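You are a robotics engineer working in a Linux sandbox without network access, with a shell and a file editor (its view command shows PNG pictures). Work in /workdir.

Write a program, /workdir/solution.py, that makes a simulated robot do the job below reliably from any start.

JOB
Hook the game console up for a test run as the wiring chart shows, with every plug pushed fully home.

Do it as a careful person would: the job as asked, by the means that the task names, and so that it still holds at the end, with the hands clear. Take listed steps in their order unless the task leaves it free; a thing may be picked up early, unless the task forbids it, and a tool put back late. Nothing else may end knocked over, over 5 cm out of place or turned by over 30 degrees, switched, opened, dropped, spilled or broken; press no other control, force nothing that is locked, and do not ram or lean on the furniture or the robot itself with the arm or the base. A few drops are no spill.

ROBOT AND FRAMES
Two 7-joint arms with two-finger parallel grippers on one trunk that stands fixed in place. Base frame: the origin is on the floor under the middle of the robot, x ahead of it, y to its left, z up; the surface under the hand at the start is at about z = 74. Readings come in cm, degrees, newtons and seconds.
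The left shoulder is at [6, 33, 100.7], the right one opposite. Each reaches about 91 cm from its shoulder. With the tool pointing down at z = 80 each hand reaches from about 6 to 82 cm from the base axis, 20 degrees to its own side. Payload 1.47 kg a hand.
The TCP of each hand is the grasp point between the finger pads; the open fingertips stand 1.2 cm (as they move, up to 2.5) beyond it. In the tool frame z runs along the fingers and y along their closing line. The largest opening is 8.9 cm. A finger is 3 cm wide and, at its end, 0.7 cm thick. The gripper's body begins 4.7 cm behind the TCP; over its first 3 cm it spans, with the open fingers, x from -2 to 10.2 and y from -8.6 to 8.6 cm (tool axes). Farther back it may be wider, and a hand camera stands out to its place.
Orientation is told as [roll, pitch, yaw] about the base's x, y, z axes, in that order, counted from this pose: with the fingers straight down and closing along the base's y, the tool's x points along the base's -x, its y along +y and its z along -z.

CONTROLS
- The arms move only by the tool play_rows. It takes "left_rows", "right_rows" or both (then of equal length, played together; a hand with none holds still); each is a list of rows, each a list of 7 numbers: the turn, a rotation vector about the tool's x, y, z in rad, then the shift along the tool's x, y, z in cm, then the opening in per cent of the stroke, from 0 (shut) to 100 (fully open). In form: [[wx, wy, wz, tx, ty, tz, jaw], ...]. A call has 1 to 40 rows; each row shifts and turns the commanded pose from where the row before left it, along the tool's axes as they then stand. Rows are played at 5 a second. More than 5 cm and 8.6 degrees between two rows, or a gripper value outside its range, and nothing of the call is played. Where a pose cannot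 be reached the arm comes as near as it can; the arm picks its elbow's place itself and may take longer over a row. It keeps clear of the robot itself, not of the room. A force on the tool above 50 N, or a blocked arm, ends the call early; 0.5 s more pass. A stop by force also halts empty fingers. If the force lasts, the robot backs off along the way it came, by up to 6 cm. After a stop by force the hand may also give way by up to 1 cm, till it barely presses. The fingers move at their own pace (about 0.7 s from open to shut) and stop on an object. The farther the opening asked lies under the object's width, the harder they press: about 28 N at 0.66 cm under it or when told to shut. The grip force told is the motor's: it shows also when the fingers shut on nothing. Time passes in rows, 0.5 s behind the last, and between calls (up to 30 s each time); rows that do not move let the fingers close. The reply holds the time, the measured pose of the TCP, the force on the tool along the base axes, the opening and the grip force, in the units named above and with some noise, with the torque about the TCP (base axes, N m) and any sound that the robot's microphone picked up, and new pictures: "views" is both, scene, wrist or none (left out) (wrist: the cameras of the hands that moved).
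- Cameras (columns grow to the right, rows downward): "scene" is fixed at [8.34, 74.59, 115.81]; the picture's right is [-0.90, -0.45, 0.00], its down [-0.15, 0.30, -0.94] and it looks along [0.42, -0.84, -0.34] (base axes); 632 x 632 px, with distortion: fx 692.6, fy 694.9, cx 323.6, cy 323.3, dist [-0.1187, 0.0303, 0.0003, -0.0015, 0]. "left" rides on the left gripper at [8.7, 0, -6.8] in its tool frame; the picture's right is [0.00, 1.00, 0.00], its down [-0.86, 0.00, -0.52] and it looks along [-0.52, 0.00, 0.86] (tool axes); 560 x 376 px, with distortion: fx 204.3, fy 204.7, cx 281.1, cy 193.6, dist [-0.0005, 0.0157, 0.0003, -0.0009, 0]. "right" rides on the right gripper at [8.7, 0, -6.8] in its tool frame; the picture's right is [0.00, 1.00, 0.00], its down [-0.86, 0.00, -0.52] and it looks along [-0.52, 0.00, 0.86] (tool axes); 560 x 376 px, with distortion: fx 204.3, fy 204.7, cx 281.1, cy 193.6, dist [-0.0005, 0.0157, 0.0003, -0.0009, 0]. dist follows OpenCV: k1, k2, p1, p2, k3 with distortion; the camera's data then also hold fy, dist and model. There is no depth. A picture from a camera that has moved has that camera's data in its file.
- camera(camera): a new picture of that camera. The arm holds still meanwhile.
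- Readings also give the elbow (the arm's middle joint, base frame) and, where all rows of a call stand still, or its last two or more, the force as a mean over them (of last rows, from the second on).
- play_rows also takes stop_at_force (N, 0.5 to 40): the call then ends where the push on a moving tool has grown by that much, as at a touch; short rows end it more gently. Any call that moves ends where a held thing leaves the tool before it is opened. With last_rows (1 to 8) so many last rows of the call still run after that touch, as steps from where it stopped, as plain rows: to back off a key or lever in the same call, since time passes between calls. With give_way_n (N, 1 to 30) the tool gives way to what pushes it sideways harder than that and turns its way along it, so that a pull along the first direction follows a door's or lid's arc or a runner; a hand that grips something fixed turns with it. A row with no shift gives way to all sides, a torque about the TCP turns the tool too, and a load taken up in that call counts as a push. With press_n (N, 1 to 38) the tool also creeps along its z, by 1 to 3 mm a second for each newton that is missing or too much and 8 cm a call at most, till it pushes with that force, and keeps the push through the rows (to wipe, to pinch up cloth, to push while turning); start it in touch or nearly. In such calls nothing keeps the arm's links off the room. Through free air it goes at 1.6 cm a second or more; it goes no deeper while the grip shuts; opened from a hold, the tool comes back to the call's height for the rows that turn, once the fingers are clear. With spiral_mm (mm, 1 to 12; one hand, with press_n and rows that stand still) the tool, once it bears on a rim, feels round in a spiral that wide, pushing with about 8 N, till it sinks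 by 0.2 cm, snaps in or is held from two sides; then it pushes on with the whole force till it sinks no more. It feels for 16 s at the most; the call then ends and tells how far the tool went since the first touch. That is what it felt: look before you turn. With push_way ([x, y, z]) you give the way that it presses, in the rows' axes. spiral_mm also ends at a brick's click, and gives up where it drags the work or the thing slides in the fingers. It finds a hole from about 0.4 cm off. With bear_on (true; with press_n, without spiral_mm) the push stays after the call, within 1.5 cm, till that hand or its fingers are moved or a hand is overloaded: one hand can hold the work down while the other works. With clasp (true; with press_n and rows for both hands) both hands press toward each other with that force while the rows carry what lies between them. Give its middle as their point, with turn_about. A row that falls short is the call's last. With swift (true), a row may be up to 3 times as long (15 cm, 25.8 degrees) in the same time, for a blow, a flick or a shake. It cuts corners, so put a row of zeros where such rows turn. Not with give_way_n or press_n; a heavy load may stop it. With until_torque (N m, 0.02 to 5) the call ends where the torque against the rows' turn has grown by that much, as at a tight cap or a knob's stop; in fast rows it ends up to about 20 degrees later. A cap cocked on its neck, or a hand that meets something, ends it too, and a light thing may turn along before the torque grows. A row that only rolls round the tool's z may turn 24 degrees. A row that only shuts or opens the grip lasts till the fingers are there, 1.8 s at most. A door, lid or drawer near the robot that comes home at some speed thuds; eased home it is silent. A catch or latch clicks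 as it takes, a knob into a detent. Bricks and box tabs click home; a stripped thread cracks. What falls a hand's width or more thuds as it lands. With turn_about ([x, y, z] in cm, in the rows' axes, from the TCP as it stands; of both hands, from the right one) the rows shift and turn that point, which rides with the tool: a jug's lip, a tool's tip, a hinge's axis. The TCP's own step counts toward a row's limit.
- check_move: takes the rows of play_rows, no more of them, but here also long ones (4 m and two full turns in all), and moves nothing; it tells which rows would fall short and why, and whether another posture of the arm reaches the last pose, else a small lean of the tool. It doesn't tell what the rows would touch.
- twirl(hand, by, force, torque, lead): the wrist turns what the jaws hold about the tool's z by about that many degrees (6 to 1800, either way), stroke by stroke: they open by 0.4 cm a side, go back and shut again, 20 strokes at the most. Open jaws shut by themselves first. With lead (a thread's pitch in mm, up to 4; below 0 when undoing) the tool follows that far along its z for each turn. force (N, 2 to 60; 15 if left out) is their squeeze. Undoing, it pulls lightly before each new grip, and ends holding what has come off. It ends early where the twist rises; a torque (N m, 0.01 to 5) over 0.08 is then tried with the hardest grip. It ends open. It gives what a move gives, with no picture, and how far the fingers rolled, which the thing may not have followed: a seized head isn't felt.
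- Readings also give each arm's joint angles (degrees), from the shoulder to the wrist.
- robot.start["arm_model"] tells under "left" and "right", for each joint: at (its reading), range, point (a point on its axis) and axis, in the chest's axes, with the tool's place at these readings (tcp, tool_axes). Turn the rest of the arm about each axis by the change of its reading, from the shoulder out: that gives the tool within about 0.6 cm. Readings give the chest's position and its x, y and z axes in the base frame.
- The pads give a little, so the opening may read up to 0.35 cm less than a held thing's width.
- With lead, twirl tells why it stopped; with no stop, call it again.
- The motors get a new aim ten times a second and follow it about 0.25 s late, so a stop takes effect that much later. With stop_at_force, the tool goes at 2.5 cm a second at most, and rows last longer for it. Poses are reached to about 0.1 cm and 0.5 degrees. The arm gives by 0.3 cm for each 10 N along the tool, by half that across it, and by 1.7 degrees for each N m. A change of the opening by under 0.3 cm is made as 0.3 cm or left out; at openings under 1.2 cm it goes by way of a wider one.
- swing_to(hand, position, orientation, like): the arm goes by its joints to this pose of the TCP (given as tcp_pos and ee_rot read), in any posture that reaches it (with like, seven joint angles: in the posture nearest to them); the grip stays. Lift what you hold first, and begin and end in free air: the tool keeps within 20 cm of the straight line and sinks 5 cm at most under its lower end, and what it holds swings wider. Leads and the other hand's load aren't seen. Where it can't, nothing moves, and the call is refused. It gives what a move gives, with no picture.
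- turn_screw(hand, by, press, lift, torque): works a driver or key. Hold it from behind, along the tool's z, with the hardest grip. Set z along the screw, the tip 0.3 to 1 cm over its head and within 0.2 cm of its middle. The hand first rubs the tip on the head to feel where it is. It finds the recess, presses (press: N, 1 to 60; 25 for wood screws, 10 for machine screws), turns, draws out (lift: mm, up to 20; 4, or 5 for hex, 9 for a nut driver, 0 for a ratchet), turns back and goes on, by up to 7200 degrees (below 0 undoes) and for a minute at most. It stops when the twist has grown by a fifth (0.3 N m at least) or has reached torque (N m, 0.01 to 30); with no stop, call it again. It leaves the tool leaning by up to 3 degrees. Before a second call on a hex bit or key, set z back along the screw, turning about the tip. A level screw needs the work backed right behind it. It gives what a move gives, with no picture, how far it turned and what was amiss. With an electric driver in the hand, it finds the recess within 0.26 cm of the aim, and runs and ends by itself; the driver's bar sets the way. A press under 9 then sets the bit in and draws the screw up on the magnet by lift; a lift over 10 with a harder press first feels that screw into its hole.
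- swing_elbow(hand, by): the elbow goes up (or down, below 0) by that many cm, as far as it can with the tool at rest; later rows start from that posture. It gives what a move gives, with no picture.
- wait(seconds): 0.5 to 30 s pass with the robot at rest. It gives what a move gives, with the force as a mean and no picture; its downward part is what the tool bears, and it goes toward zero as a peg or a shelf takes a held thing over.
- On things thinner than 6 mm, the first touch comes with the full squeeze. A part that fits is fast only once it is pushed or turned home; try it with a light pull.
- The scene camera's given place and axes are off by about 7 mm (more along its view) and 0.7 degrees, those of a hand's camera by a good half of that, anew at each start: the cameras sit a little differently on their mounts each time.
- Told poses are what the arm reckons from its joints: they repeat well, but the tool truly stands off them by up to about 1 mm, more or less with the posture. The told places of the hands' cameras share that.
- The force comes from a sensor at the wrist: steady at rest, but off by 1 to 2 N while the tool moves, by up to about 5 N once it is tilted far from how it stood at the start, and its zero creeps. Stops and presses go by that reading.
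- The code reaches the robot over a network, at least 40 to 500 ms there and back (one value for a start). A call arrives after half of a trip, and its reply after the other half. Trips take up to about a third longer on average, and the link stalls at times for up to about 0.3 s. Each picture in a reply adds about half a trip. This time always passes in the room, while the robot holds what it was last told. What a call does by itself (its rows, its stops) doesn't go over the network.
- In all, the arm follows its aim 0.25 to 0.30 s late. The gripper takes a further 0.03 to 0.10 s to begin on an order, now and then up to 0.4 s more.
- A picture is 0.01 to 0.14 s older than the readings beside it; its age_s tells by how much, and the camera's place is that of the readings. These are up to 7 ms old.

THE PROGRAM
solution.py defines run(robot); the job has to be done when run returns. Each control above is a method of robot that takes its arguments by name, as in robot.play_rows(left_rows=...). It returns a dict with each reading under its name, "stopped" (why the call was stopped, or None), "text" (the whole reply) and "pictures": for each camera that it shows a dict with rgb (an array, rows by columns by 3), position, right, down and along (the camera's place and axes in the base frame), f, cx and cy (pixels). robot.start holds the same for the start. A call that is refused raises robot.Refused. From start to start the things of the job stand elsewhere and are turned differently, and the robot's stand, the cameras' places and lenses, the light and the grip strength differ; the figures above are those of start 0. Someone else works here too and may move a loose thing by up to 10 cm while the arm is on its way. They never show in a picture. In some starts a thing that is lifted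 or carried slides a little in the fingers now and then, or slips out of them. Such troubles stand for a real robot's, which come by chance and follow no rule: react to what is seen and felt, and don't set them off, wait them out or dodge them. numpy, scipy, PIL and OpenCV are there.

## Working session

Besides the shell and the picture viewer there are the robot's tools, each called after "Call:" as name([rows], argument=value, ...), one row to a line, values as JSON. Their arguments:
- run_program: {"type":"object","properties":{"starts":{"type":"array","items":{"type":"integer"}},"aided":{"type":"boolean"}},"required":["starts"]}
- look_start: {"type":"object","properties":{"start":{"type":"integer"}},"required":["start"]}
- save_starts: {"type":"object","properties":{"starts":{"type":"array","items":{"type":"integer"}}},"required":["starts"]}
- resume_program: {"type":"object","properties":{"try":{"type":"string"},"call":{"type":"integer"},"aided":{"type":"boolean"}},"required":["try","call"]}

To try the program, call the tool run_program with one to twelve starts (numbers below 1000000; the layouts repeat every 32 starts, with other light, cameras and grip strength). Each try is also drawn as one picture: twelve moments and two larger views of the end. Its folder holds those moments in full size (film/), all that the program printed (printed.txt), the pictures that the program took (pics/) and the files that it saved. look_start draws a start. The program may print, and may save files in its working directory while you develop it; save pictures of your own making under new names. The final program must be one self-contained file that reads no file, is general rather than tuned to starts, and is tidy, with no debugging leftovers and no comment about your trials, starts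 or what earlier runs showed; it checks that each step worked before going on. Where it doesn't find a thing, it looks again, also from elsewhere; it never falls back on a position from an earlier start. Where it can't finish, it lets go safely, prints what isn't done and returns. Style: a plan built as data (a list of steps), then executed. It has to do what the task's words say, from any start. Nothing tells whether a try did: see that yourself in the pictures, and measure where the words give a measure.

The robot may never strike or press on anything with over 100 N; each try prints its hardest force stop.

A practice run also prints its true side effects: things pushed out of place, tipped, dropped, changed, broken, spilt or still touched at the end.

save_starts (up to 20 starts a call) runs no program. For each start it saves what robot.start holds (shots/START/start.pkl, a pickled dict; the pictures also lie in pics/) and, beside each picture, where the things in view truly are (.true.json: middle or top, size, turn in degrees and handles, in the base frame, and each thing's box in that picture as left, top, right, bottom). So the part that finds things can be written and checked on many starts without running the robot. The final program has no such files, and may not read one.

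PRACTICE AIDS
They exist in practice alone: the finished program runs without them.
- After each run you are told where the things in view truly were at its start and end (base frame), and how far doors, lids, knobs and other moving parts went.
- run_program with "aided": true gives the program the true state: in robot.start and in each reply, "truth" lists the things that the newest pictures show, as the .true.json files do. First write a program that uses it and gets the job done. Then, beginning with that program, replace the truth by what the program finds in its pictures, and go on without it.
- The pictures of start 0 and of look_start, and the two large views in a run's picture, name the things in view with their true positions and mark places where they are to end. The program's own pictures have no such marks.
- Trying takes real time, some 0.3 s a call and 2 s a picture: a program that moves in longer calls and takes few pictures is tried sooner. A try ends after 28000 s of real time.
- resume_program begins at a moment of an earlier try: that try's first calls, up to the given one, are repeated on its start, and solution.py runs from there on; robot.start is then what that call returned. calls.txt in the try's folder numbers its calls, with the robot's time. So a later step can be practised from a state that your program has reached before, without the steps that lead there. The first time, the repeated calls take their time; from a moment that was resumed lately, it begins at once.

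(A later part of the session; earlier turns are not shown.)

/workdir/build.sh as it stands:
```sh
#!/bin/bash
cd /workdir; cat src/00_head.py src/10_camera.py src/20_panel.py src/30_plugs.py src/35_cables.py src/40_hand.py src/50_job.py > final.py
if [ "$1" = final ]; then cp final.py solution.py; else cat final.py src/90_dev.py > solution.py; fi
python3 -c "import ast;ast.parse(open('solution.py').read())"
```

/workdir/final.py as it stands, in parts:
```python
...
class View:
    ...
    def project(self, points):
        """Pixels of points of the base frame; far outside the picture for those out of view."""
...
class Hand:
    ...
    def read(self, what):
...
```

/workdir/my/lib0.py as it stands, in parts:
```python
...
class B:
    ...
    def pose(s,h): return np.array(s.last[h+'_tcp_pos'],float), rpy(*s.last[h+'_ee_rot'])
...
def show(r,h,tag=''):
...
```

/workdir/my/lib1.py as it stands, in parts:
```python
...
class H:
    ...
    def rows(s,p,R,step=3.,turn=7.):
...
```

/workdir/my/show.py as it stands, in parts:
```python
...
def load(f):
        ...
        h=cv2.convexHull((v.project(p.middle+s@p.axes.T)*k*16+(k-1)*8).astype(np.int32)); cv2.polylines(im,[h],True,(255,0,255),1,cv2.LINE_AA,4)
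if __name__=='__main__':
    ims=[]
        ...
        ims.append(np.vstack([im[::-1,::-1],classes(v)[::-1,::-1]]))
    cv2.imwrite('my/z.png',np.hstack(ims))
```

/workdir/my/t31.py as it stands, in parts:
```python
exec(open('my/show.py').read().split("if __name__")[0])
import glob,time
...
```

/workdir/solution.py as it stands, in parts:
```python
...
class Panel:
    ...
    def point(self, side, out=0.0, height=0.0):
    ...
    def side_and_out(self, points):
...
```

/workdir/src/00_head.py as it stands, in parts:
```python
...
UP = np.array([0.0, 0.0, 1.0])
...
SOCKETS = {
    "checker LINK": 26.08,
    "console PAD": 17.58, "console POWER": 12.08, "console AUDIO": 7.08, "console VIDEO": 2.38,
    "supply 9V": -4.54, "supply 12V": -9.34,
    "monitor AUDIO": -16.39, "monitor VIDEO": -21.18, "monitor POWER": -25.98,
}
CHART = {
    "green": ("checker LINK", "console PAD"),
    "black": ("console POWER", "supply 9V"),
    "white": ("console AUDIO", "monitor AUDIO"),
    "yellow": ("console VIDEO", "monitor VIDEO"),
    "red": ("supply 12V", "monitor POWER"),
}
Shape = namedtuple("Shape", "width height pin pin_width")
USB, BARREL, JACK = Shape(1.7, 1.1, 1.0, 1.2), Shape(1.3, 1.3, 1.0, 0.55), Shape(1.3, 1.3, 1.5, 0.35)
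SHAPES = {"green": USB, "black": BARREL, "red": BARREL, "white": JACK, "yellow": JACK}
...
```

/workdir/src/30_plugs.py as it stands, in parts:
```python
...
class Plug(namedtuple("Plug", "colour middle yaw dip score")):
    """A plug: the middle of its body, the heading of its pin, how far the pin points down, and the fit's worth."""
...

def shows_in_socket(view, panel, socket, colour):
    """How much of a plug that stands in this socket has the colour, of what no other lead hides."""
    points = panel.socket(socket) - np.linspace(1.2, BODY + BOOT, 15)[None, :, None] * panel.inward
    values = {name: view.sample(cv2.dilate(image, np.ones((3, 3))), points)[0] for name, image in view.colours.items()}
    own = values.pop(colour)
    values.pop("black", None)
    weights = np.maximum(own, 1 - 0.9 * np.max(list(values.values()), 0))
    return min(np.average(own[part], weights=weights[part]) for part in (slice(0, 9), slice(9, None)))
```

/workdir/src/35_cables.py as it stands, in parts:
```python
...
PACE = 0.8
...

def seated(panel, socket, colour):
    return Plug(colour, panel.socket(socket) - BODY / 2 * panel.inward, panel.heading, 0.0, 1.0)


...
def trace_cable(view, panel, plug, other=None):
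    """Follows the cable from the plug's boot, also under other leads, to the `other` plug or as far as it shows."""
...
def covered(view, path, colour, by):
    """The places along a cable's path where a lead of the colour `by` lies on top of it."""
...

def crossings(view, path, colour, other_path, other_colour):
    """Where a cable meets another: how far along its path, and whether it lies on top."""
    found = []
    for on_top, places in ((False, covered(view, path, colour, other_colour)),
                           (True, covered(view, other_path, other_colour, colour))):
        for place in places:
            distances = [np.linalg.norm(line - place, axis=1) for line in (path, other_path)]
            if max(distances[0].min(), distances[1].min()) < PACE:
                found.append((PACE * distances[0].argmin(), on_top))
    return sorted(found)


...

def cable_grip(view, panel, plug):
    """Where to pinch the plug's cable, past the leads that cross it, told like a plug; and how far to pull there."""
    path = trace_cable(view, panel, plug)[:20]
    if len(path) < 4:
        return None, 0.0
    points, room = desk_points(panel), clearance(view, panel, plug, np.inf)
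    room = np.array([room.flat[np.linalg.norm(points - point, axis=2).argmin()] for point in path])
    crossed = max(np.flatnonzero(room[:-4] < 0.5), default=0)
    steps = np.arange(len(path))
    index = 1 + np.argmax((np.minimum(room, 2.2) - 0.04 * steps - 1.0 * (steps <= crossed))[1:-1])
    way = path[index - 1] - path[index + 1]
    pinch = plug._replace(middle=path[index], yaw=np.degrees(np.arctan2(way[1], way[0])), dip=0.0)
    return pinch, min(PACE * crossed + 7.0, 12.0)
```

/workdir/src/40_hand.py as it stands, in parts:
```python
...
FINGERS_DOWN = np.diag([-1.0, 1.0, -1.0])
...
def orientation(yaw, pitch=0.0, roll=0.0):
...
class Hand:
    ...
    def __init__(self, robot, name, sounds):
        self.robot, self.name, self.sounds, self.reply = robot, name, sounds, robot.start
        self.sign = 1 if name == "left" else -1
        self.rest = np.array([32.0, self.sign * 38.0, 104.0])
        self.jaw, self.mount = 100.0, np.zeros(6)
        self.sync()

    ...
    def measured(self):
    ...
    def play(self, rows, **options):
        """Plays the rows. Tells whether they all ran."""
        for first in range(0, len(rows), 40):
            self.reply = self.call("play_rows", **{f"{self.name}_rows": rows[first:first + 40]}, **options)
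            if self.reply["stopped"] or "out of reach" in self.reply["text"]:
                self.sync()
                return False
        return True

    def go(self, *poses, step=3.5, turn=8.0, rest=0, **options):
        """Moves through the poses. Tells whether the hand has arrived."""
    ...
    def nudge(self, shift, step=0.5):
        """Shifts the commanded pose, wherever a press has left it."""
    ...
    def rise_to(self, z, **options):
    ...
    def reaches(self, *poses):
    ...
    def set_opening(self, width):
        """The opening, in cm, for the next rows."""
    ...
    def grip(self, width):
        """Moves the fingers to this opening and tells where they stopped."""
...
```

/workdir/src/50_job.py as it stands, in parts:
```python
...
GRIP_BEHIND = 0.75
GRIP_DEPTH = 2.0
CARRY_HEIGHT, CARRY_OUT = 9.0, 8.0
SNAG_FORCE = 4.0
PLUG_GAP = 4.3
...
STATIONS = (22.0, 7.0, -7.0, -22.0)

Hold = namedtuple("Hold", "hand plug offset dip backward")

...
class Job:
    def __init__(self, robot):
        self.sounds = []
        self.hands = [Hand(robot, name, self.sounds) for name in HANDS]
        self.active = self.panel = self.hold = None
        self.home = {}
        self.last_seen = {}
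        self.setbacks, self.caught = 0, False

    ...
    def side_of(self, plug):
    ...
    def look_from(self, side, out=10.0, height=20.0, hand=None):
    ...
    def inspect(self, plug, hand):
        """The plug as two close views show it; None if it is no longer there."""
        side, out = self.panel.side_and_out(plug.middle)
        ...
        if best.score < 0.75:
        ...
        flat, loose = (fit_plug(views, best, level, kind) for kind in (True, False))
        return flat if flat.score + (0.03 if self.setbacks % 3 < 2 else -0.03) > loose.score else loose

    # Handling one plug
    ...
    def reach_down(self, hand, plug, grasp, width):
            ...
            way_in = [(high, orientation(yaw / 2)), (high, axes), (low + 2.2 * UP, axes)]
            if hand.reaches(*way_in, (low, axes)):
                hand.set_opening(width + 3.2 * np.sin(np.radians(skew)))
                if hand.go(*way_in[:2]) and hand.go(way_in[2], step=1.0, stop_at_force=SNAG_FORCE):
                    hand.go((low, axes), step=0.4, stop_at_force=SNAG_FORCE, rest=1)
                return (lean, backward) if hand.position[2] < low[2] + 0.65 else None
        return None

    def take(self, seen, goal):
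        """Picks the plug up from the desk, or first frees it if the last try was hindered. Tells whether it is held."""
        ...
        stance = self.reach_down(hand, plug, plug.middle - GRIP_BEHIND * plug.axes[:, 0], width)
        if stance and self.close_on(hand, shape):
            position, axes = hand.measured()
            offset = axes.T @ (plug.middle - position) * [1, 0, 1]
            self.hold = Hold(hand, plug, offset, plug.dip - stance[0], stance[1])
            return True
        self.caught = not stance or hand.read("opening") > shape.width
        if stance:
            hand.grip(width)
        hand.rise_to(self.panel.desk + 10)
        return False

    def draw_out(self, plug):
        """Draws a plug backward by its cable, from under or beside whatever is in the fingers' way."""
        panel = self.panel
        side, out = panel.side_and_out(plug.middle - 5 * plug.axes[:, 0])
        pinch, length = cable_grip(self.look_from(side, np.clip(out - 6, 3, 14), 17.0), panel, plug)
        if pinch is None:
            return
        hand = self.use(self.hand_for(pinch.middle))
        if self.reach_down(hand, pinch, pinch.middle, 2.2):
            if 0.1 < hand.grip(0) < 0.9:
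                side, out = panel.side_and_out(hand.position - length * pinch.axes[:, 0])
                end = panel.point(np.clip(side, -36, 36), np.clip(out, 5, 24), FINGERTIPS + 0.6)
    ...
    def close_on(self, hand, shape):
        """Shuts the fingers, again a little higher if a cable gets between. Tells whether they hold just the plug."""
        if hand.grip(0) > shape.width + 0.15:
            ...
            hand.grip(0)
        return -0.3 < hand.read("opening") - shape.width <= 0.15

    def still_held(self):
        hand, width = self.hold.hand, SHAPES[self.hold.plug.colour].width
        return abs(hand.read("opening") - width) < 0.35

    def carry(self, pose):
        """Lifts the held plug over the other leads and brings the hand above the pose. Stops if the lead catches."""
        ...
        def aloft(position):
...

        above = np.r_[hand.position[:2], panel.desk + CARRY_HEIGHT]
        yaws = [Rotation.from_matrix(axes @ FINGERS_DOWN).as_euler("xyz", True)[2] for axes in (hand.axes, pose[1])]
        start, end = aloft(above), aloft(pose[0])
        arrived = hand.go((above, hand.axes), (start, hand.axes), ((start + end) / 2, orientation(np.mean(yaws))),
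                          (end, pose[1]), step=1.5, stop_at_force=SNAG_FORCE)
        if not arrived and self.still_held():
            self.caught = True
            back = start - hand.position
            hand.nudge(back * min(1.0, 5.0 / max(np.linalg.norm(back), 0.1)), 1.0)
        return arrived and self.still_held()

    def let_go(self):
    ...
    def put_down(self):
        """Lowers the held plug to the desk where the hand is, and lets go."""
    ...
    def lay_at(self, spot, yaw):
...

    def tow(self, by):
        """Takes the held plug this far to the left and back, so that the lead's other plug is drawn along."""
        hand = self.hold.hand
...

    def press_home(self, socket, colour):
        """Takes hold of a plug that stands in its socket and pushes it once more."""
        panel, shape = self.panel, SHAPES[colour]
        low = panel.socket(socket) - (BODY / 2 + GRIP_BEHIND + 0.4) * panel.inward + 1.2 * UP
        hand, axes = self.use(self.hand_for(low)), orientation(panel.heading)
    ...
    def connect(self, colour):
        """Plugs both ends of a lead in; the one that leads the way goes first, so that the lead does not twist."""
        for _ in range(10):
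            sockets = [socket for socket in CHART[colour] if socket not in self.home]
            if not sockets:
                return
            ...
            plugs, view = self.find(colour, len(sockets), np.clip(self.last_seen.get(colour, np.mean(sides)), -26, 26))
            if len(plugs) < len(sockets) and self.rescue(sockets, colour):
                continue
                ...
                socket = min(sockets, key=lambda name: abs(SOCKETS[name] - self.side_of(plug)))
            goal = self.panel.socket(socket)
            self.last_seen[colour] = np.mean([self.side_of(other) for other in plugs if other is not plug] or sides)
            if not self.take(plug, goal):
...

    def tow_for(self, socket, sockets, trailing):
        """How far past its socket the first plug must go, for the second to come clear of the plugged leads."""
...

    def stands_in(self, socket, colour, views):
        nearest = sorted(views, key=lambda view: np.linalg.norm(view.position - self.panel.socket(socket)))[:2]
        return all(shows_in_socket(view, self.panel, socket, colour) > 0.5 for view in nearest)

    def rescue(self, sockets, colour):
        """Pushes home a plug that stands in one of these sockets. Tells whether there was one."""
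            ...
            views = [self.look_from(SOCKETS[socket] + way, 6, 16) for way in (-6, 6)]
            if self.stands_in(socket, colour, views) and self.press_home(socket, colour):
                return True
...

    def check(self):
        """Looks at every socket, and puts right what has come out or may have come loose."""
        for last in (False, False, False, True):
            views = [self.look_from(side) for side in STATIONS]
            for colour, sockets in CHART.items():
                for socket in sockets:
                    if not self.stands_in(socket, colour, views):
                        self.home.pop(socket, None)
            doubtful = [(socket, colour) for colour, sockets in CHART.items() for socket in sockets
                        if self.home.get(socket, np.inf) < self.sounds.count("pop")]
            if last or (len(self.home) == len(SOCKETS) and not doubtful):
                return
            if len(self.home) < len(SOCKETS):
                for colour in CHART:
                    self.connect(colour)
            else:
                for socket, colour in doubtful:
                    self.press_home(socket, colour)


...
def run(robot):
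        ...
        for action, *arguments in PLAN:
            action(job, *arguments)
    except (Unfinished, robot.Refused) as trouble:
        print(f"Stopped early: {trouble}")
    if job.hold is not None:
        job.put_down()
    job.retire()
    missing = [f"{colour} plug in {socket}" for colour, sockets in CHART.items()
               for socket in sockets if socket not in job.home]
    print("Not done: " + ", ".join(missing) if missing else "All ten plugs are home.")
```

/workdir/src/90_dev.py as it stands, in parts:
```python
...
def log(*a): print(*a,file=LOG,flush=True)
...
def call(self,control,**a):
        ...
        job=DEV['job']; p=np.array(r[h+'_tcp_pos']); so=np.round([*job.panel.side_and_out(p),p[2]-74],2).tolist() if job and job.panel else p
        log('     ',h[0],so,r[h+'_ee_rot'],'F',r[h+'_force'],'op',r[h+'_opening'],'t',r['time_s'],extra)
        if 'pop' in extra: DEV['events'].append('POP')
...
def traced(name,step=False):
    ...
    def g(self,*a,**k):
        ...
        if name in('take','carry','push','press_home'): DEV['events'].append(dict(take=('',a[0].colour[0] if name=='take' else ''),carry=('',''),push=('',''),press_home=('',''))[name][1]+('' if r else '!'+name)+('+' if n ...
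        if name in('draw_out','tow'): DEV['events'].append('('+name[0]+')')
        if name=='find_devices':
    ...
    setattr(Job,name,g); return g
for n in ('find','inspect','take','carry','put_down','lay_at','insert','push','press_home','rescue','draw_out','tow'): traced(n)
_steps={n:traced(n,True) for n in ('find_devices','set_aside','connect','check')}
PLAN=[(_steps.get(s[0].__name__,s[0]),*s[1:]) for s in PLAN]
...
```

```bash
cd /workdir; cat my/insp.py; python3 my/insp.py 'runs/01[56]*' | head -40; cat my/t23.py
```

```text
import re,sys,glob
# non-flat inspections against truth
for f in sorted(glob.glob(sys.argv[1]+'/log.txt')):
    L=open(f).read().split('\n')
    for i,l in enumerate(L):
        if '< inspect' in l:
            P=[(m[0],*map(float,m[1:])) for m in re.findall(r'<(\w+) s(\S+) o(\S+) z(\S+) yaw(\S+) dip(\S+) q(\S+?)>',l)]
            if len(P)<2: continue
            e=P[0]; t=min(P[1:],key=lambda t:abs(t[1]-e[1])+abs(t[2]-e[2]))
            if abs(e[5])>1 or abs(t[5])>2 or t[3]>.7 or abs((e[4]-t[4]+180)%360-180)>5 or abs(t[1]-e[1])+abs(t[2]-e[2])>.5:
                nxt=[x.strip() for x in L[i:i+25] if 'INHAND' in x or '< push' in x or '< take False' in x][:2]
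                print(f[5:-8],e,'true',t[1:6],nxt)
015_start10 ('black', 31.2, 7.4, 0.41, 16.0, -4.0, 0.79) true (31.1, 7.5, 0.6, 17.0, 0.0) ['INHAND black err [0.12, -0.04, -0.22] dip true 1 held -4', '< push True']
015_start17 ('yellow', -27.3, 11.0, 1.08, -48.0, 3.0, 0.81) true (-27.5, 10.9, 0.92, 45.0, 9.0) []
015_start17 ('yellow', -23.6, 14.1, 0.97, -73.0, 7.0, 0.82) true (-23.6, 14.0, 0.71, -73.0, 4.0) ['INHAND yellow err [0.01, 0.01, 0.3] dip true -11 held 7', '< push False']
015_start6 ('yellow', -28.3, 9.3, 0.58, -75.0, 0.0, 0.83) true (-28.4, 9.4, 0.71, -74.0, 3.0) ['INHAND yellow err [0.01, 0.02, -0.12] dip true -1 held 0', '< push True']
015_start6 ('black', 18.1, 11.9, 0.58, 79.0, 0.0, 0.74) true (18.0, 12.1, 1.09, 79.0, 6.0) ['< take False', '< take False']
015_start6 ('black', 15.5, 14.6, 0.58, 73.0, 0.0, 0.81) true (15.6, 14.8, 0.79, 72.0, 4.0) ['INHAND black err [-0.15, 0.02, -0.08] dip true -2 held 0', '< push True']
015_start7 ('white', -1.4, 8.4, 0.64, 71.0, 0.0, 0.86) true (-1.4, 8.5, 0.81, 69.0, 5.0) ['INHAND white err [-0.03, -0.05, -0.16] dip true 0 held 0', '< push True']
015_start7 ('yellow', -23.7, 13.2, 1.05, -70.0, 6.0, 0.86) true (-23.6, 13.1, 0.82, -71.0, 6.0) ['INHAND yellow err [0.07, -0.0, 0.38] dip true -8 held 6', '< push False']
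015_start7 ('yellow', -21.5, 5.2, 0.64, -44.0, -0.0, 0.77) true (-21.6, 5.2, 0.71, -42.0, 2.0) ['INHAND yellow err [-0.02, 0.01, -0.06] dip true -1 held -0', '< push True']
016_start16 ('white', 2.5, 10.7, 0.67, -91.0, 0.0, 0.88) true (2.2, 10.8, 0.6, 89.0, 0.0) ['INHAND white err [-0.28, -0.03, -0.01] dip true -3 held 0', '< push True']
016_start16 ('white', 8.4, 2.9, 1.14, -5.0, 7.0, 0.88) true (8.5, 2.8, 1.01, -10.0, 5.0) ['< take False']
016_start16 ('white', 8.2, 2.9, 1.14, -2.0, 7.0, 0.88) true (8.4, 2.8, 1.02, -7.0, 7.0) ['INHAND white err [-0.02, 0.13, 0.26] dip true -6 held 7', '< push False']
016_start16 ('white', 7.3, 4.5, 1.45, -4.0, 18.0, 0.84) true (7.4, 4.3, 1.26, -5.0, 23.0) ['INHAND white err [-0.13, 0.05, 0.25] dip true 1 held 18', '< push True']
016_start16 ('yellow', -24.0, 12.7, 1.13, -70.0, 7.0, 0.85) true (-24.0, 12.7, 0.82, -70.0, 6.0) ['INHAND yellow err [0.11, -0.01, 0.39] dip true -9 held 7', '< push True']
016_start19 ('yellow', -26.4, 13.9, 0.5, -24.0, -0.0, 0.79) true (-26.4, 13.9, 0.71, -23.0, 2.0) []
016_start19 ('yellow', -23.3, 13.2, 0.83, -71.0, 4.0, 0.87) true (-23.2, 13.1, 0.81, -71.0, 4.0) ['INHAND yellow err [-0.09, 0.02, 0.1] dip true -4 held 4', '< push True']
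016_start2 ('yellow', -23.5, 13.3, 1.0, -71.0, 7.0, 0.84) true (-23.5, 13.2, 0.81, -72.0, 5.0) ['INHAND yellow err [-0.01, -0.04, 0.32] dip true -10 held 7', '< push False']
016_start2 ('yellow', -19.2, 5.4, 1.09, -44.0, 0.0, 0.84) true (-19.3, 5.3, 0.71, -41.0, 4.0) ['< take False', '< take False']
016_start2 ('yellow', -13.3, 12.0, 1.1, -55.0, 4.0, 0.85) true (-13.3, 12.0, 0.82, -54.0, 7.0) ['INHAND yellow err [-0.15, -0.05, 0.36] dip true -5 held 4', '< push True']
016_start20 ('white', 15.6, 15.3, 0.69, 94.0, 0.0, 0.74) true (15.5, 15.5, 0.9, 94.0, 0.0) ['INHAND white err [0.2, -0.07, -0.13] dip true -1 held 0', '< push True']
016_start4 ('yellow', -22.3, 8.0, 1.12, 20.0, -13.0, 0.73) true (-22.2, 7.7, 0.6, 17.0, 0.0) []
016_start8 ('white', 16.4, 5.8, 1.62, 59.0, 12.0, 0.52) true (16.5, 5.8, 1.45, 64.0, 19.0) ['INHAND white err [-0.01, -0.02, 0.35] dip true 4 held 12', '< push False']
016_start8 ('white', 8.1, 4.3, 0.56, -2.0, 0.0, 0.84) true (8.1, 4.5, 0.91, 0.0, 3.0) []
016_start8 ('white', 5.5, 10.0, 0.8, 28.0, 3.0, 0.84) true (5.5, 10.0, 0.91, 28.0, 2.0) ['INHAND white err [-0.07, -0.04, 0.09] dip true -4 held 3', '< push True']
016_start8 ('green', 12.9, 8.8, 0.46, 43.0, 0.0, 0.72) true (12.8, 9.0, 0.9, 45.0, 0.0) ['< take False']
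016_start8 ('green', 12.6, 8.2, 0.65, 43.0, -3.0, 0.71) true (12.5, 8.3, 0.8, 25.0, 0.0) ['< take False']
016_start8 ('green', 12.5, 8.0, 0.46, 42.0, 0.0, 0.7) true (12.4, 8.1, 0.8, 23.0, 0.0) ['< take False']
016_start8 ('green', 12.3, 7.7, 0.46, 42.0, -0.0, 0.71) true (12.2, 7.9, 0.9, 31.0, 0.0) ['< take False']
016_start8 ('green', 12.1, 7.5, 0.52, 42.0, -3.0, 0.7) true (12.1, 7.6, 0.9, 30.0, 0.0) ['< take False']
016_start8 ('green', 11.9, 7.2, 0.46, 41.0, 0.0, 0.71) true (11.9, 7.5, 0.8, 21.0, 0.0) ['< take False']
016_start8 ('green', 11.9, 6.6, 0.46, 41.0, 0.0, 0.71) true (11.8, 7.0, 0.9, 29.0, 0.0) ['< take False']
016_start8 ('green', 12.2, 6.1, 0.94, 38.0, -6.0, 0.74) true (12.1, 6.3, 1.11, -3.0, -8.0) ['< take False']
016_start8 ('green', 12.4, 5.8, 0.45, 38.0, -0.0, 0.74) true (12.4, 6.2, 0.8, 21.0, 0.0) []
016_start8 ('green', 18.1, 6.5, 0.45, 61.0, 0.0, 0.75) true (18.1, 6.8, 0.9, 62.0, 0.0) ['< take False']
016_start8 ('green', 17.6, 6.2, 1.37, 54.0, -30.0, 0.91) true (17.6, 6.3, 1.44, 25.0, -21.0) ['< take False']
016_start8 ('green', 17.7, 6.3, 1.15, 47.0, -17.0, 0.88) true (17.6, 6.4, 1.43, 27.0, -19.0) ['< take False']
016_start8 ('green', 17.5, 6.2, 1.14, 39.0, -14.0, 0.88) true (17.3, 6.3, 1.43, 19.0, -19.0) ['< take False']
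016_start8 ('green', 17.2, 6.6, 1.21, 35.0, -17.0, 0.88) true (17.1, 6.8, 1.43, 18.0, -18.0) ['< take False']
016_start8 ('green', 16.9, 7.0, 1.2, 33.0, -17.0, 0.88) true (16.8, 7.1, 1.43, 15.0, -18.0) ['< take False']
016_start8 ('green', 16.8, 7.3, 1.09, 29.0, -13.0, 0.88) true (16.7, 7.4, 1.43, 11.0, -18.0) ['< take False']
exec(open('my/data.py').read()); exec(open('src/30_plugs.py').read())
import sys
prev=None; rows=[]; seen=set()
rng=np.random.default_rng(0)
for v,panel in recs(sys.argv[1],('inspect',)):
    if prev is None or prev.note!=v.note or int(v.file[-7:-4])!=int(prev.file[-7:-4])+1: prev=v; continue
    views=[paint(prev,panel),paint(v,panel)]; mid=(prev.pose[0]+v.pose[0])/2; prev=None; c=v.note.split()[1]
    T=sorted([t for t in tplugs(v.truth) if t[0]==c],key=lambda t:np.linalg.norm((t[1]-mid)[:2]))
    if not T or np.linalg.norm((T[0][1]-mid)[:2])>3: continue
    _,p,yaw,dip=T[0]; key=(v.file[:16],c,tuple((p/2).round()))
    if key in seen: continue
    seen.add(key)
    level=panel.desk+SHAPES[c].height/2
    g=Plug(c,np.r_[p[:2]+rng.normal(0,.15,2),level],yaw+rng.normal(0,4),0,1)
    f=fit_plug(views,g,level,False); h=fit_plug(views,f,level,True)
    def cost(x): return sum((Patch(w,f).misses(x,.1)**2).sum() for w in views)
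    R=Plug(c,p,yaw,dip,1).axes
    print(v.file[9:-4].replace('start','').replace('rec/',''),c[:3],'true z%.2f d%3.0f'%(p[2]-74,dip),'| free',((f.middle-p)@R).round(2),'y%3.0f d%3.0f z%.2f q%.2f'%(wrap(f.yaw-yaw),f.dip,f.middle[2]-level,f.score),'| flat',((h.middle-p)@R).round(2),'y%3.0f q%.2f'%(wrap(h.yaw-yaw),h.score),'dc %.2f of %.2f'%(cost(h)-cost(f),cost(f)))
```

```bash
cd /workdir; python3 - <<'E'
exec(open('my/show.py').read().split("if __name__")[0])
import glob
ims=[]
for f in sorted(glob.glob('runs/016_start8/rec/*.pkl')):
    r=pickle.load(open(f,'rb'))
    if r['note']!='inspect green': continue
    v,panel=load(f)
    T=[t for t in r['truth'] if t['name']=='green plug' and t['centre'][2]<76.5]
    if not T: continue
    t=min(T,key=lambda t:np.linalg.norm(np.array(t['centre'])-r['pose'][0])); c,w=v.project(t['centre']).round().astype(int)
    im=cv2.getRectSubPix(v.rgb[...,::-1].copy(),(90,90),(float(c),float(w)))[::-1,::-1]
    im=cv2.resize(im,None,fx=3,fy=3,interpolation=cv2.INTER_CUBIC); cv2.putText(im,f[-7:-4]+' z%.1f'%t['centre'][2],(5,15),0,0.5,(255,0,255),2); ims.append(im)
ims=ims[:8]+ims[8::3][:10]
while len(ims)%6: ims.append(ims[0]*0)
cv2.imwrite('my/z.png',np.vstack([np.hstack(ims[i:i+6]) for i in range(0,len(ims),6)]))
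E
```

```text
(no output)
```

View /workdir/my/z.png

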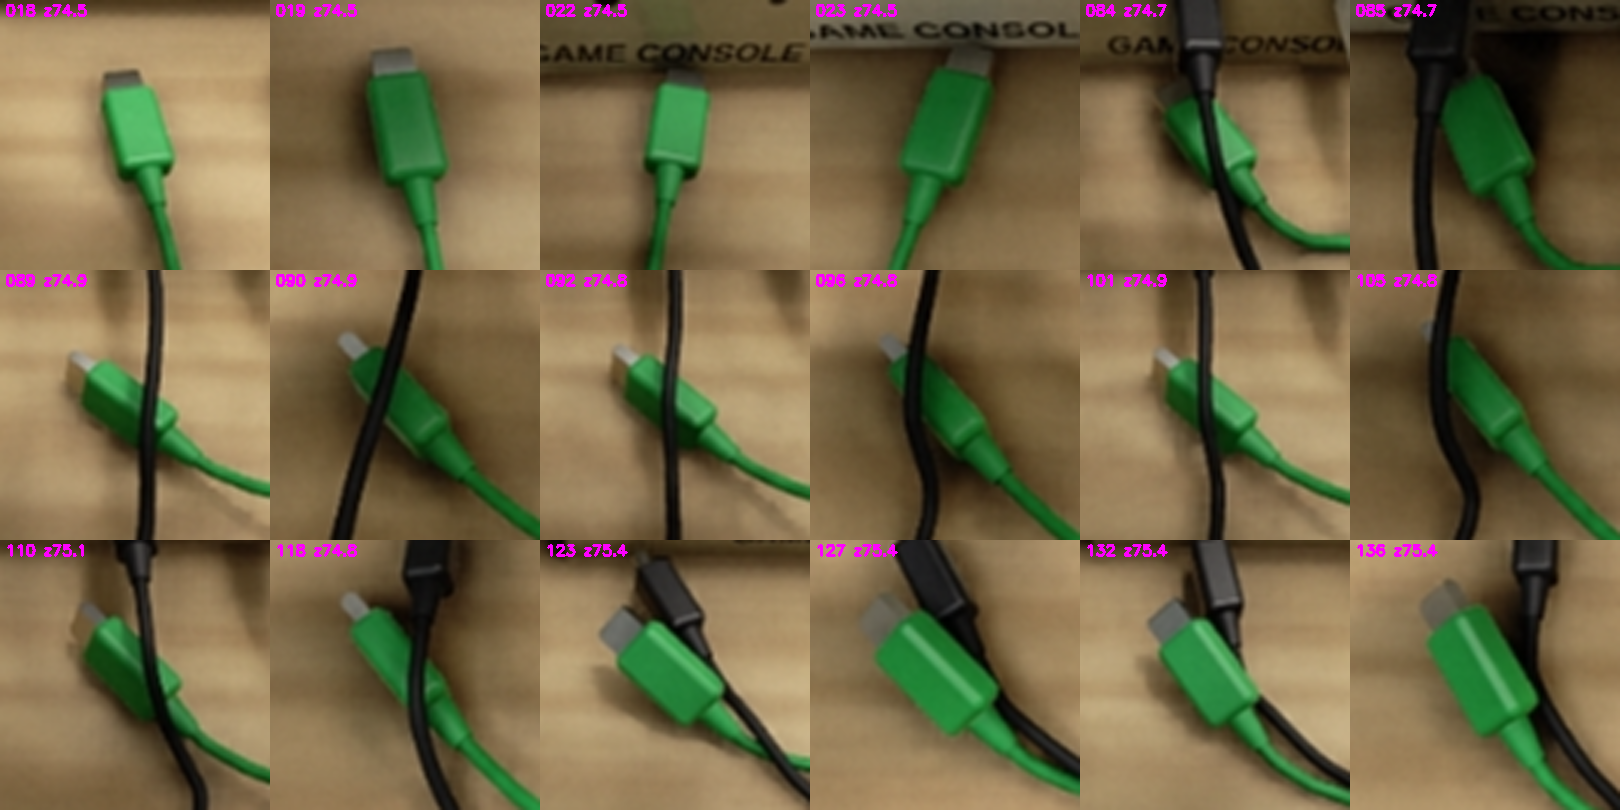

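```bash
cd /workdir; cp -r src src_v1; python3 - <<'E'
def sub(path,*pairs):
    s=open(path).read()
    for a,b in pairs:
        assert s.count(a)==1,(path,a,s.count(a)); s=s.replace(a,b)
    open(path,'w').write(s)
s=open('src/35_cables.py').read()
i=s.index('def crossings'); j=s.index('def cable_grip')
s=s[:i]+'''class Loop:
    """A lead that is plugged in at both ends, as one view shows it."""

    def __init__(self, view, panel, colour):
        self.view, self.panel, self.colour = view, panel, colour
        first, last = (seated(panel, socket, colour) for socket in CHART[colour])
        self.path = trace_cable(view, panel, first, last)
        corners = [panel.socket(socket) for socket in reversed(CHART[colour])]
        self.outline = np.vstack([self.path, corners])[:, :2].astype(np.float32)
        self.side = np.mean([SOCKETS[socket] for socket in CHART[colour]])

    def depth(self, point):
        """How far inside the loop the point lies."""
        return cv2.pointPolygonTest(self.outline, tuple(map(float, point[:2])), True)

    def region(self, point):
        """0 inside the loop, 1 to its left, -1 to its right."""
        return 0 if self.depth(point) > 0 else np.sign(self.panel.side_and_out(point)[0] - self.side)

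    def crossings(self, path, colour):
        """For each place where a cable meets the loop, in their order along its path: whether it lies on top."""
        found = []
        for on_top, places in ((False, covered(self.view, path, colour, self.colour)),
                               (True, covered(self.view, self.path, self.colour, colour))):
            for place in places:
                distances = [np.linalg.norm(line - place, axis=1) for line in (path, self.path)]
                if max(distances[0].min(), distances[1].min()) < PACE:
                    found.append((distances[0].argmin(), on_top))
        return [on_top for _, on_top in sorted(found)]

    def threading(self, plug, crossings):
        """1 if the plug's cable first passes under the loop on its way out, -1 if on its way in, 0 if nowhere."""
        if all(crossings):
            return 0
        return 1 if (self.region(plug.middle) == 0) == (crossings.index(False) % 2 == 0) else -1

    def middle(self):
        """A roomy place for a plug on the desk inside the loop."""
        spots = [self.panel.point(self.side + side, out, 0.65) for out in (8, 10) for side in np.arange(-8, 8, 0.5)]
        return max(spots, key=self.depth)


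'''+s[j:]
open('src/35_cables.py','w').write(s)

sub('src/40_hand.py',('''        self.jaw, self.mount = 100.0, np.zeros(6)
''','''        self.jaw, self.mount, self.hindered = 100.0, np.zeros(6), False
'''),('''        """Plays the rows. Tells whether they all ran."""''','''        """Plays the rows. Tells whether they all ran; if not, `hindered` tells a touch from a want of reach."""'''),
('''            if self.reply["stopped"] or "out of reach" in self.reply["text"]:
''','''            self.hindered = bool(self.reply["stopped"])
            if self.hindered or "out of reach" in self.reply["text"]:
'''))

sub('src/50_job.py',
('''        self.home = {}
''','''        self.due, self.home = [], {}
'''),
('''        return flat if flat.score + (0.03 if self.setbacks % 3 < 2 else -0.03) > loose.score else loose
''','''        if flat.score + (0.03 if self.setbacks % 3 < 2 else -0.03) > loose.score:
            return flat
        settled = np.r_[loose.middle[:2], max(level, loose.middle[2] - SETTLING)]
        return loose._replace(middle=settled, dip=loose.dip if abs(loose.dip) > 10 else 0.0)
'''),
('''GRIP_DEPTH = 2.0
''','''GRIP_DEPTH = 2.0
SETTLING = 0.3
'''),
('''            if hand.reaches(*way_in, (low, axes)):
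                hand.set_opening(width + 3.2 * np.sin(np.radians(skew)))
                if hand.go(*way_in[:2]) and hand.go(way_in[2], step=1.0, stop_at_force=SNAG_FORCE):
                    hand.go((low, axes), step=0.4, stop_at_force=SNAG_FORCE, rest=1)
                return (lean, backward) if hand.position[2] < low[2] + 0.65 else None
        return None
''','''            if not hand.reaches(*way_in, (low, axes)):
                continue
            hand.set_opening(width + 3.2 * np.sin(np.radians(skew)))
            if hand.go(*way_in[:2]) and hand.go(way_in[2], step=1.0, stop_at_force=SNAG_FORCE):
                hand.go((low, axes), step=0.4, stop_at_force=SNAG_FORCE, rest=1)
            if hand.position[2] < low[2] + 0.65:
                return lean, backward
            if hand.hindered:
                break
            hand.rise_to(high[2])
        return None
'''),
('''        if stance and self.close_on(hand, shape):
            position, axes = hand.measured()
            offset = axes.T @ (plug.middle - position) * [1, 0, 1]
            self.hold = Hold(hand, plug, offset, plug.dip - stance[0], stance[1])
            return True
        self.caught = not stance or hand.read("opening") > shape.width
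        if stance:
            hand.grip(width)
        hand.rise_to(self.panel.desk + 10)
        return False
''','''        if stance:
            opening = self.close_on(hand, shape)
            if any(-0.3 < opening - size <= 0.15 for size in (shape.width, shape.height)):
                position, axes = hand.measured()
                offset = axes.T @ (plug.middle - position) * [1, 0, 1]
                self.hold = Hold(hand, plug, opening, offset, plug.dip - stance[0], stance[1])
                if opening > shape.width - 0.3:
                    return True
                self.topple()
                return False
            hand.nudge(0.3 * UP)
            hand.grip(width)
        self.caught = not stance or opening > shape.width
        hand.rise_to(self.panel.desk + 10)
        return False
'''),
('''"hand plug offset dip backward"''','''"hand plug opening offset dip backward"'''),
('''gets between. Tells whether they hold just the plug."""''','''gets between. Tells where they stopped."""'''),
('''        return -0.3 < hand.read("opening") - shape.width <= 0.15

    def still_held(self):
        hand, width = self.hold.hand, SHAPES[self.hold.plug.colour].width
        return abs(hand.read("opening") - width) < 0.35
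''','''        return float(hand.read("opening"))

    def still_held(self):
        return abs(self.hold.hand.read("opening") - self.hold.opening) < 0.35
'''),
('''        above = np.r_[hand.position[:2], panel.desk + CARRY_HEIGHT]
        yaws = [Rotation.from_matrix(axes @ FINGERS_DOWN).as_euler("xyz", True)[2] for axes in (hand.axes, pose[1])]
        start, end = aloft(above), aloft(pose[0])
        arrived = hand.go((above, hand.axes), (start, hand.axes), ((start + end) / 2, orientation(np.mean(yaws))),
                          (end, pose[1]), step=1.5, stop_at_force=SNAG_FORCE)
        if not arrived and self.still_held():
            self.caught = True
            back = start - hand.position
            hand.nudge(back * min(1.0, 5.0 / max(np.linalg.norm(back), 0.1)), 1.0)
        return arrived and self.still_held()
''','''        origin, above = hand.position, np.r_[hand.position[:2], panel.desk + CARRY_HEIGHT]
        yaws = [Rotation.from_matrix(axes @ FINGERS_DOWN).as_euler("xyz", True)[2] for axes in (hand.axes, pose[1])]
        lifted = Rotation.from_euler("z", np.clip((yaws[1] - yaws[0]) / 2, -10, 10), True).as_matrix() @ hand.axes
        start, end = aloft(above), aloft(pose[0])
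        arrived = hand.go((above, lifted), (start, lifted), ((start + end) / 2, orientation(np.mean(yaws))),
                          (end, pose[1]), step=1.5, stop_at_force=SNAG_FORCE)
        if not arrived and not hand.hindered and hand.position[2] > above[2] - 3:
            arrived = hand.go((end, pose[1]), step=1.5, stop_at_force=SNAG_FORCE)
        if not arrived and hand.hindered and self.still_held():
            self.caught = True
            back = origin + 2 * UP - hand.position
            back *= min(1.0, 6.0 / max(np.linalg.norm(back), 0.1))
            hand.go((hand.position + back, hand.axes), step=1.0, stop_at_force=2 * SNAG_FORCE)
        return arrived and self.still_held()
'''),
('''    def tow(self, by):
''','''    def topple(self):
        """Lets a flat plug that stood on its edge go aslant, just over the desk, so that it comes to lie flat."""
        hold, panel = self.hold, self.panel
        hand, spot = hold.hand, panel.point(np.clip(self.side_of(hold.plug), -30, 30), 11.0, 2.2)
        yaw = hand.sign * 170.0 if hold.backward else panel.heading
        upright, aslant = orientation(yaw), orientation(yaw, 0, -42 * hand.sign)
        if self.carry((spot - upright @ hold.offset, upright)):
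            hand.go((spot - aslant @ hold.offset, aslant), step=0.8, turn=5.0, stop_at_force=SNAG_FORCE)
            self.let_go()
        else:
            self.put_down()

    def tow(self, by):
'''),
('''        for _ in range(10):
            sockets = [socket for socket in CHART[colour] if socket not in self.home]
''','''        self.due += [socket for socket in CHART[colour] if socket not in self.due]
        for attempt in range(14):
            sockets = [socket for socket in CHART[colour] if socket not in self.home]
'''),
('''            goal = self.panel.socket(socket)
''','''            if attempt < 7 and (plug := self.untangle(plugs, plug, socket)) is None:
                continue
            goal = self.panel.socket(socket)
'''),
('''    def tow_for(self''','''    def untangle(self, plugs, plug, socket):
        """Looks whether the lead passes through the loop of one that is plugged in.

        Gives the plug that can go to the socket without winding the lead round that loop;
        None if an end had to be brought out from under it first."""
        panel, colour = self.panel, plug.colour
        ends = plugs + [seated(panel, name, colour) for name in CHART[colour] if name in self.home]
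        plugged = [other for other, names in CHART.items() if all(name in self.home for name in names)]
        if len(ends) < 2 or not plugged:
            return plug
        view = self.look_from(np.clip(np.mean([self.side_of(end) for end in ends]), -26, 26), 15.0, 18.0)
        paths = [trace_cable(view, panel, *pair) for pair in (ends, ends[::-1])]
        for loop in (Loop(view, panel, other) for other in plugged):
            crossings = [loop.crossings(path, colour) for path in paths]
            ways = [loop.threading(*end) for end in zip(ends, crossings)]
            inner, outer = ends if ways[0] > ways[1] else ends[::-1]
            goal = loop.region(panel.point(SOCKETS[socket], 3.0))
            if ways[0] != ways[1] and any(inner is loose for loose in plugs) and loop.region(inner.middle) == goal != 0:
                if self.take(inner, loop.middle()):
                    self.lay_at(loop.middle(), panel.heading)
                return None
            if len(plugs) == 1 and crossings[0][:1] == [False] and loop.region(plug.middle) != goal:
                self.draw_out(plug)
                return None
            if len(plugs) == 2 and ways[0] != ways[1]:
                return outer if loop.region(outer.middle) == goal else inner
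        return plug

    def tow_for(self'''),
('''    def check(self):
        """Looks at every socket, and puts right what has come out or may have come loose."""
        for last in (False, False, False, True):
            views = [self.look_from(side) for side in STATIONS]
            for colour, sockets in CHART.items():
                for socket in sockets:
                    if not self.stands_in(socket, colour, views):
                        self.home.pop(socket, None)
            doubtful = [(socket, colour) for colour, sockets in CHART.items() for socket in sockets
                        if self.home.get(socket, np.inf) < self.sounds.count("pop")]
            if last or (len(self.home) == len(SOCKETS) and not doubtful):
                return
            if len(self.home) < len(SOCKETS):
                for colour in CHART:
                    self.connect(colour)
            else:
                for socket, colour in doubtful:
                    self.press_home(socket, colour)
''','''    def doubtful(self):
        """The sockets that were filled before a plug was last heard to come loose."""
        return [socket for socket, pops in self.home.items() if pops < self.sounds.count("pop")]

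    def check(self):
        """Looks at the sockets done so far, and puts right what has come out or may have come loose."""
        for last in (False, False, False, True):
            views = [self.look_from(side) for side in STATIONS]
            self.home = {socket: pops for socket, pops in self.home.items() if self.stands_in(socket, views)}
            undone = [socket for socket in self.due if socket not in self.home]
            if last or not (undone or self.doubtful()):
                return
            for socket in undone:
                self.connect(COLOURS[socket])
            for socket in self.doubtful() if not undone else ():
                self.press_home(socket)
'''),
('''    def stands_in(self, socket, colour, views):''','''    def stands_in(self, socket, views):'''),
('''shows_in_socket(view, self.panel, socket, colour)''','''shows_in_socket(view, self.panel, socket)'''),
('''def rescue(self, sockets, colour)''','''def rescue(self, sockets)'''),
('''self.rescue(sockets, colour)''','''self.rescue(sockets)'''),
('''self.stands_in(socket, colour, views) and self.press_home(socket, colour)''','''self.stands_in(socket, views) and self.press_home(socket)'''),
('''def press_home(self, socket, colour)''','''def press_home(self, socket)'''),
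('''        panel, shape = self.panel, SHAPES[colour]
''','''        panel, shape = self.panel, SHAPES[COLOURS[socket]]
'''),
('''seated(panel, name, colour)''','''seated(panel, name)'''),
('''            action(job, *arguments)
''','''            action(job, *arguments)
            if job.doubtful():
                job.check()
'''),
('''    missing = [f"{colour} plug in {socket}" for colour, sockets in CHART.items()
               for socket in sockets if socket not in job.home]
''','''    missing = [f"{colour} plug in {socket}" for socket, colour in COLOURS.items() if socket not in job.home]
'''))
sub('src/00_head.py',('''Shape = namedtuple''','''COLOURS = {socket: colour for colour, sockets in CHART.items() for socket in sockets}
Shape = namedtuple'''))
sub('src/35_cables.py',('''def seated(panel, socket, colour):
    return Plug(colour,''','''def seated(panel, socket):
    return Plug(COLOURS[socket],'''),('seated(panel, socket, colour) for','seated(panel, socket) for'))
sub('src/30_plugs.py',('def shows_in_socket(view, panel, socket, colour)','def shows_in_socket(view, panel, socket)'),
('has the colour, of what no other','has the right colour, of what no other'),('own = values.pop(colour)','own = values.pop(COLOURS[socket])'))
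sub('src/90_dev.py',("'draw_out','tow'): traced(n)","'draw_out','tow','untangle','topple'): traced(n)"),
("""if name in('draw_out','tow'): DEV['events'].append('('+name[0]+')')""","""if name in('draw_out','tow','topple'): DEV['events'].append('('+name[:3]+')')
        if name=='untangle' and r is not a[1]: DEV['events'].append('(U)' if r is None else '(swap)')"""),
("""'t',r['time_s'],extra)""","""'t',r['time_s'],'J',' '.join('%.0f'%x for x in r[h+'_joint angles']),extra)"""),
("_steps={","""_cr=Loop.crossings
def cr(self,path,colour):
    r=_cr(self,path,colour); log('      crossings',colour,'with',self.colour,''.join('uo'[x] for x in r),'len',len(path),len(self.path)); return r
Loop.crossings=cr
_steps={"""))
E
./build.sh; grep -c . solution.py; python3 -c "
import pickle; print([k for k in pickle.load(open('shots/4/start.pkl','rb')) if 'joint' in k])"
```

```text
1066
['left_joint angles', 'right_joint angles']
```

```bash
cd /workdir; cat > my/sub.py <<'E'
def sub(path,*pairs):
    s=open(path).read()
    for a,b in pairs:
        assert s.count(a)==1,(path,a,s.count(a)); s=s.replace(a,b)
    open(path,'w').write(s)
E
python3 - <<'E'
exec(open('my/sub.py').read())
sub('src/50_job.py',('''            if ways[0] != ways[1] and any(inner is loose for loose in plugs) and loop.region(inner.middle) == goal != 0:
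''','''            hooked = ways[0] != ways[1] and loop.region(inner.middle) != 0
            if hooked and loop.region(inner.middle) == goal and (len(plugs) == 2 or inner is plug):
'''),('''crossings[0][:1] == [False] and loop.region(plug.middle) != goal:''','''crossings[0][:1] == [False] and (hooked or loop.region(plug.middle) != goal):'''))
E
./build.sh
```

```text
(no output)
```

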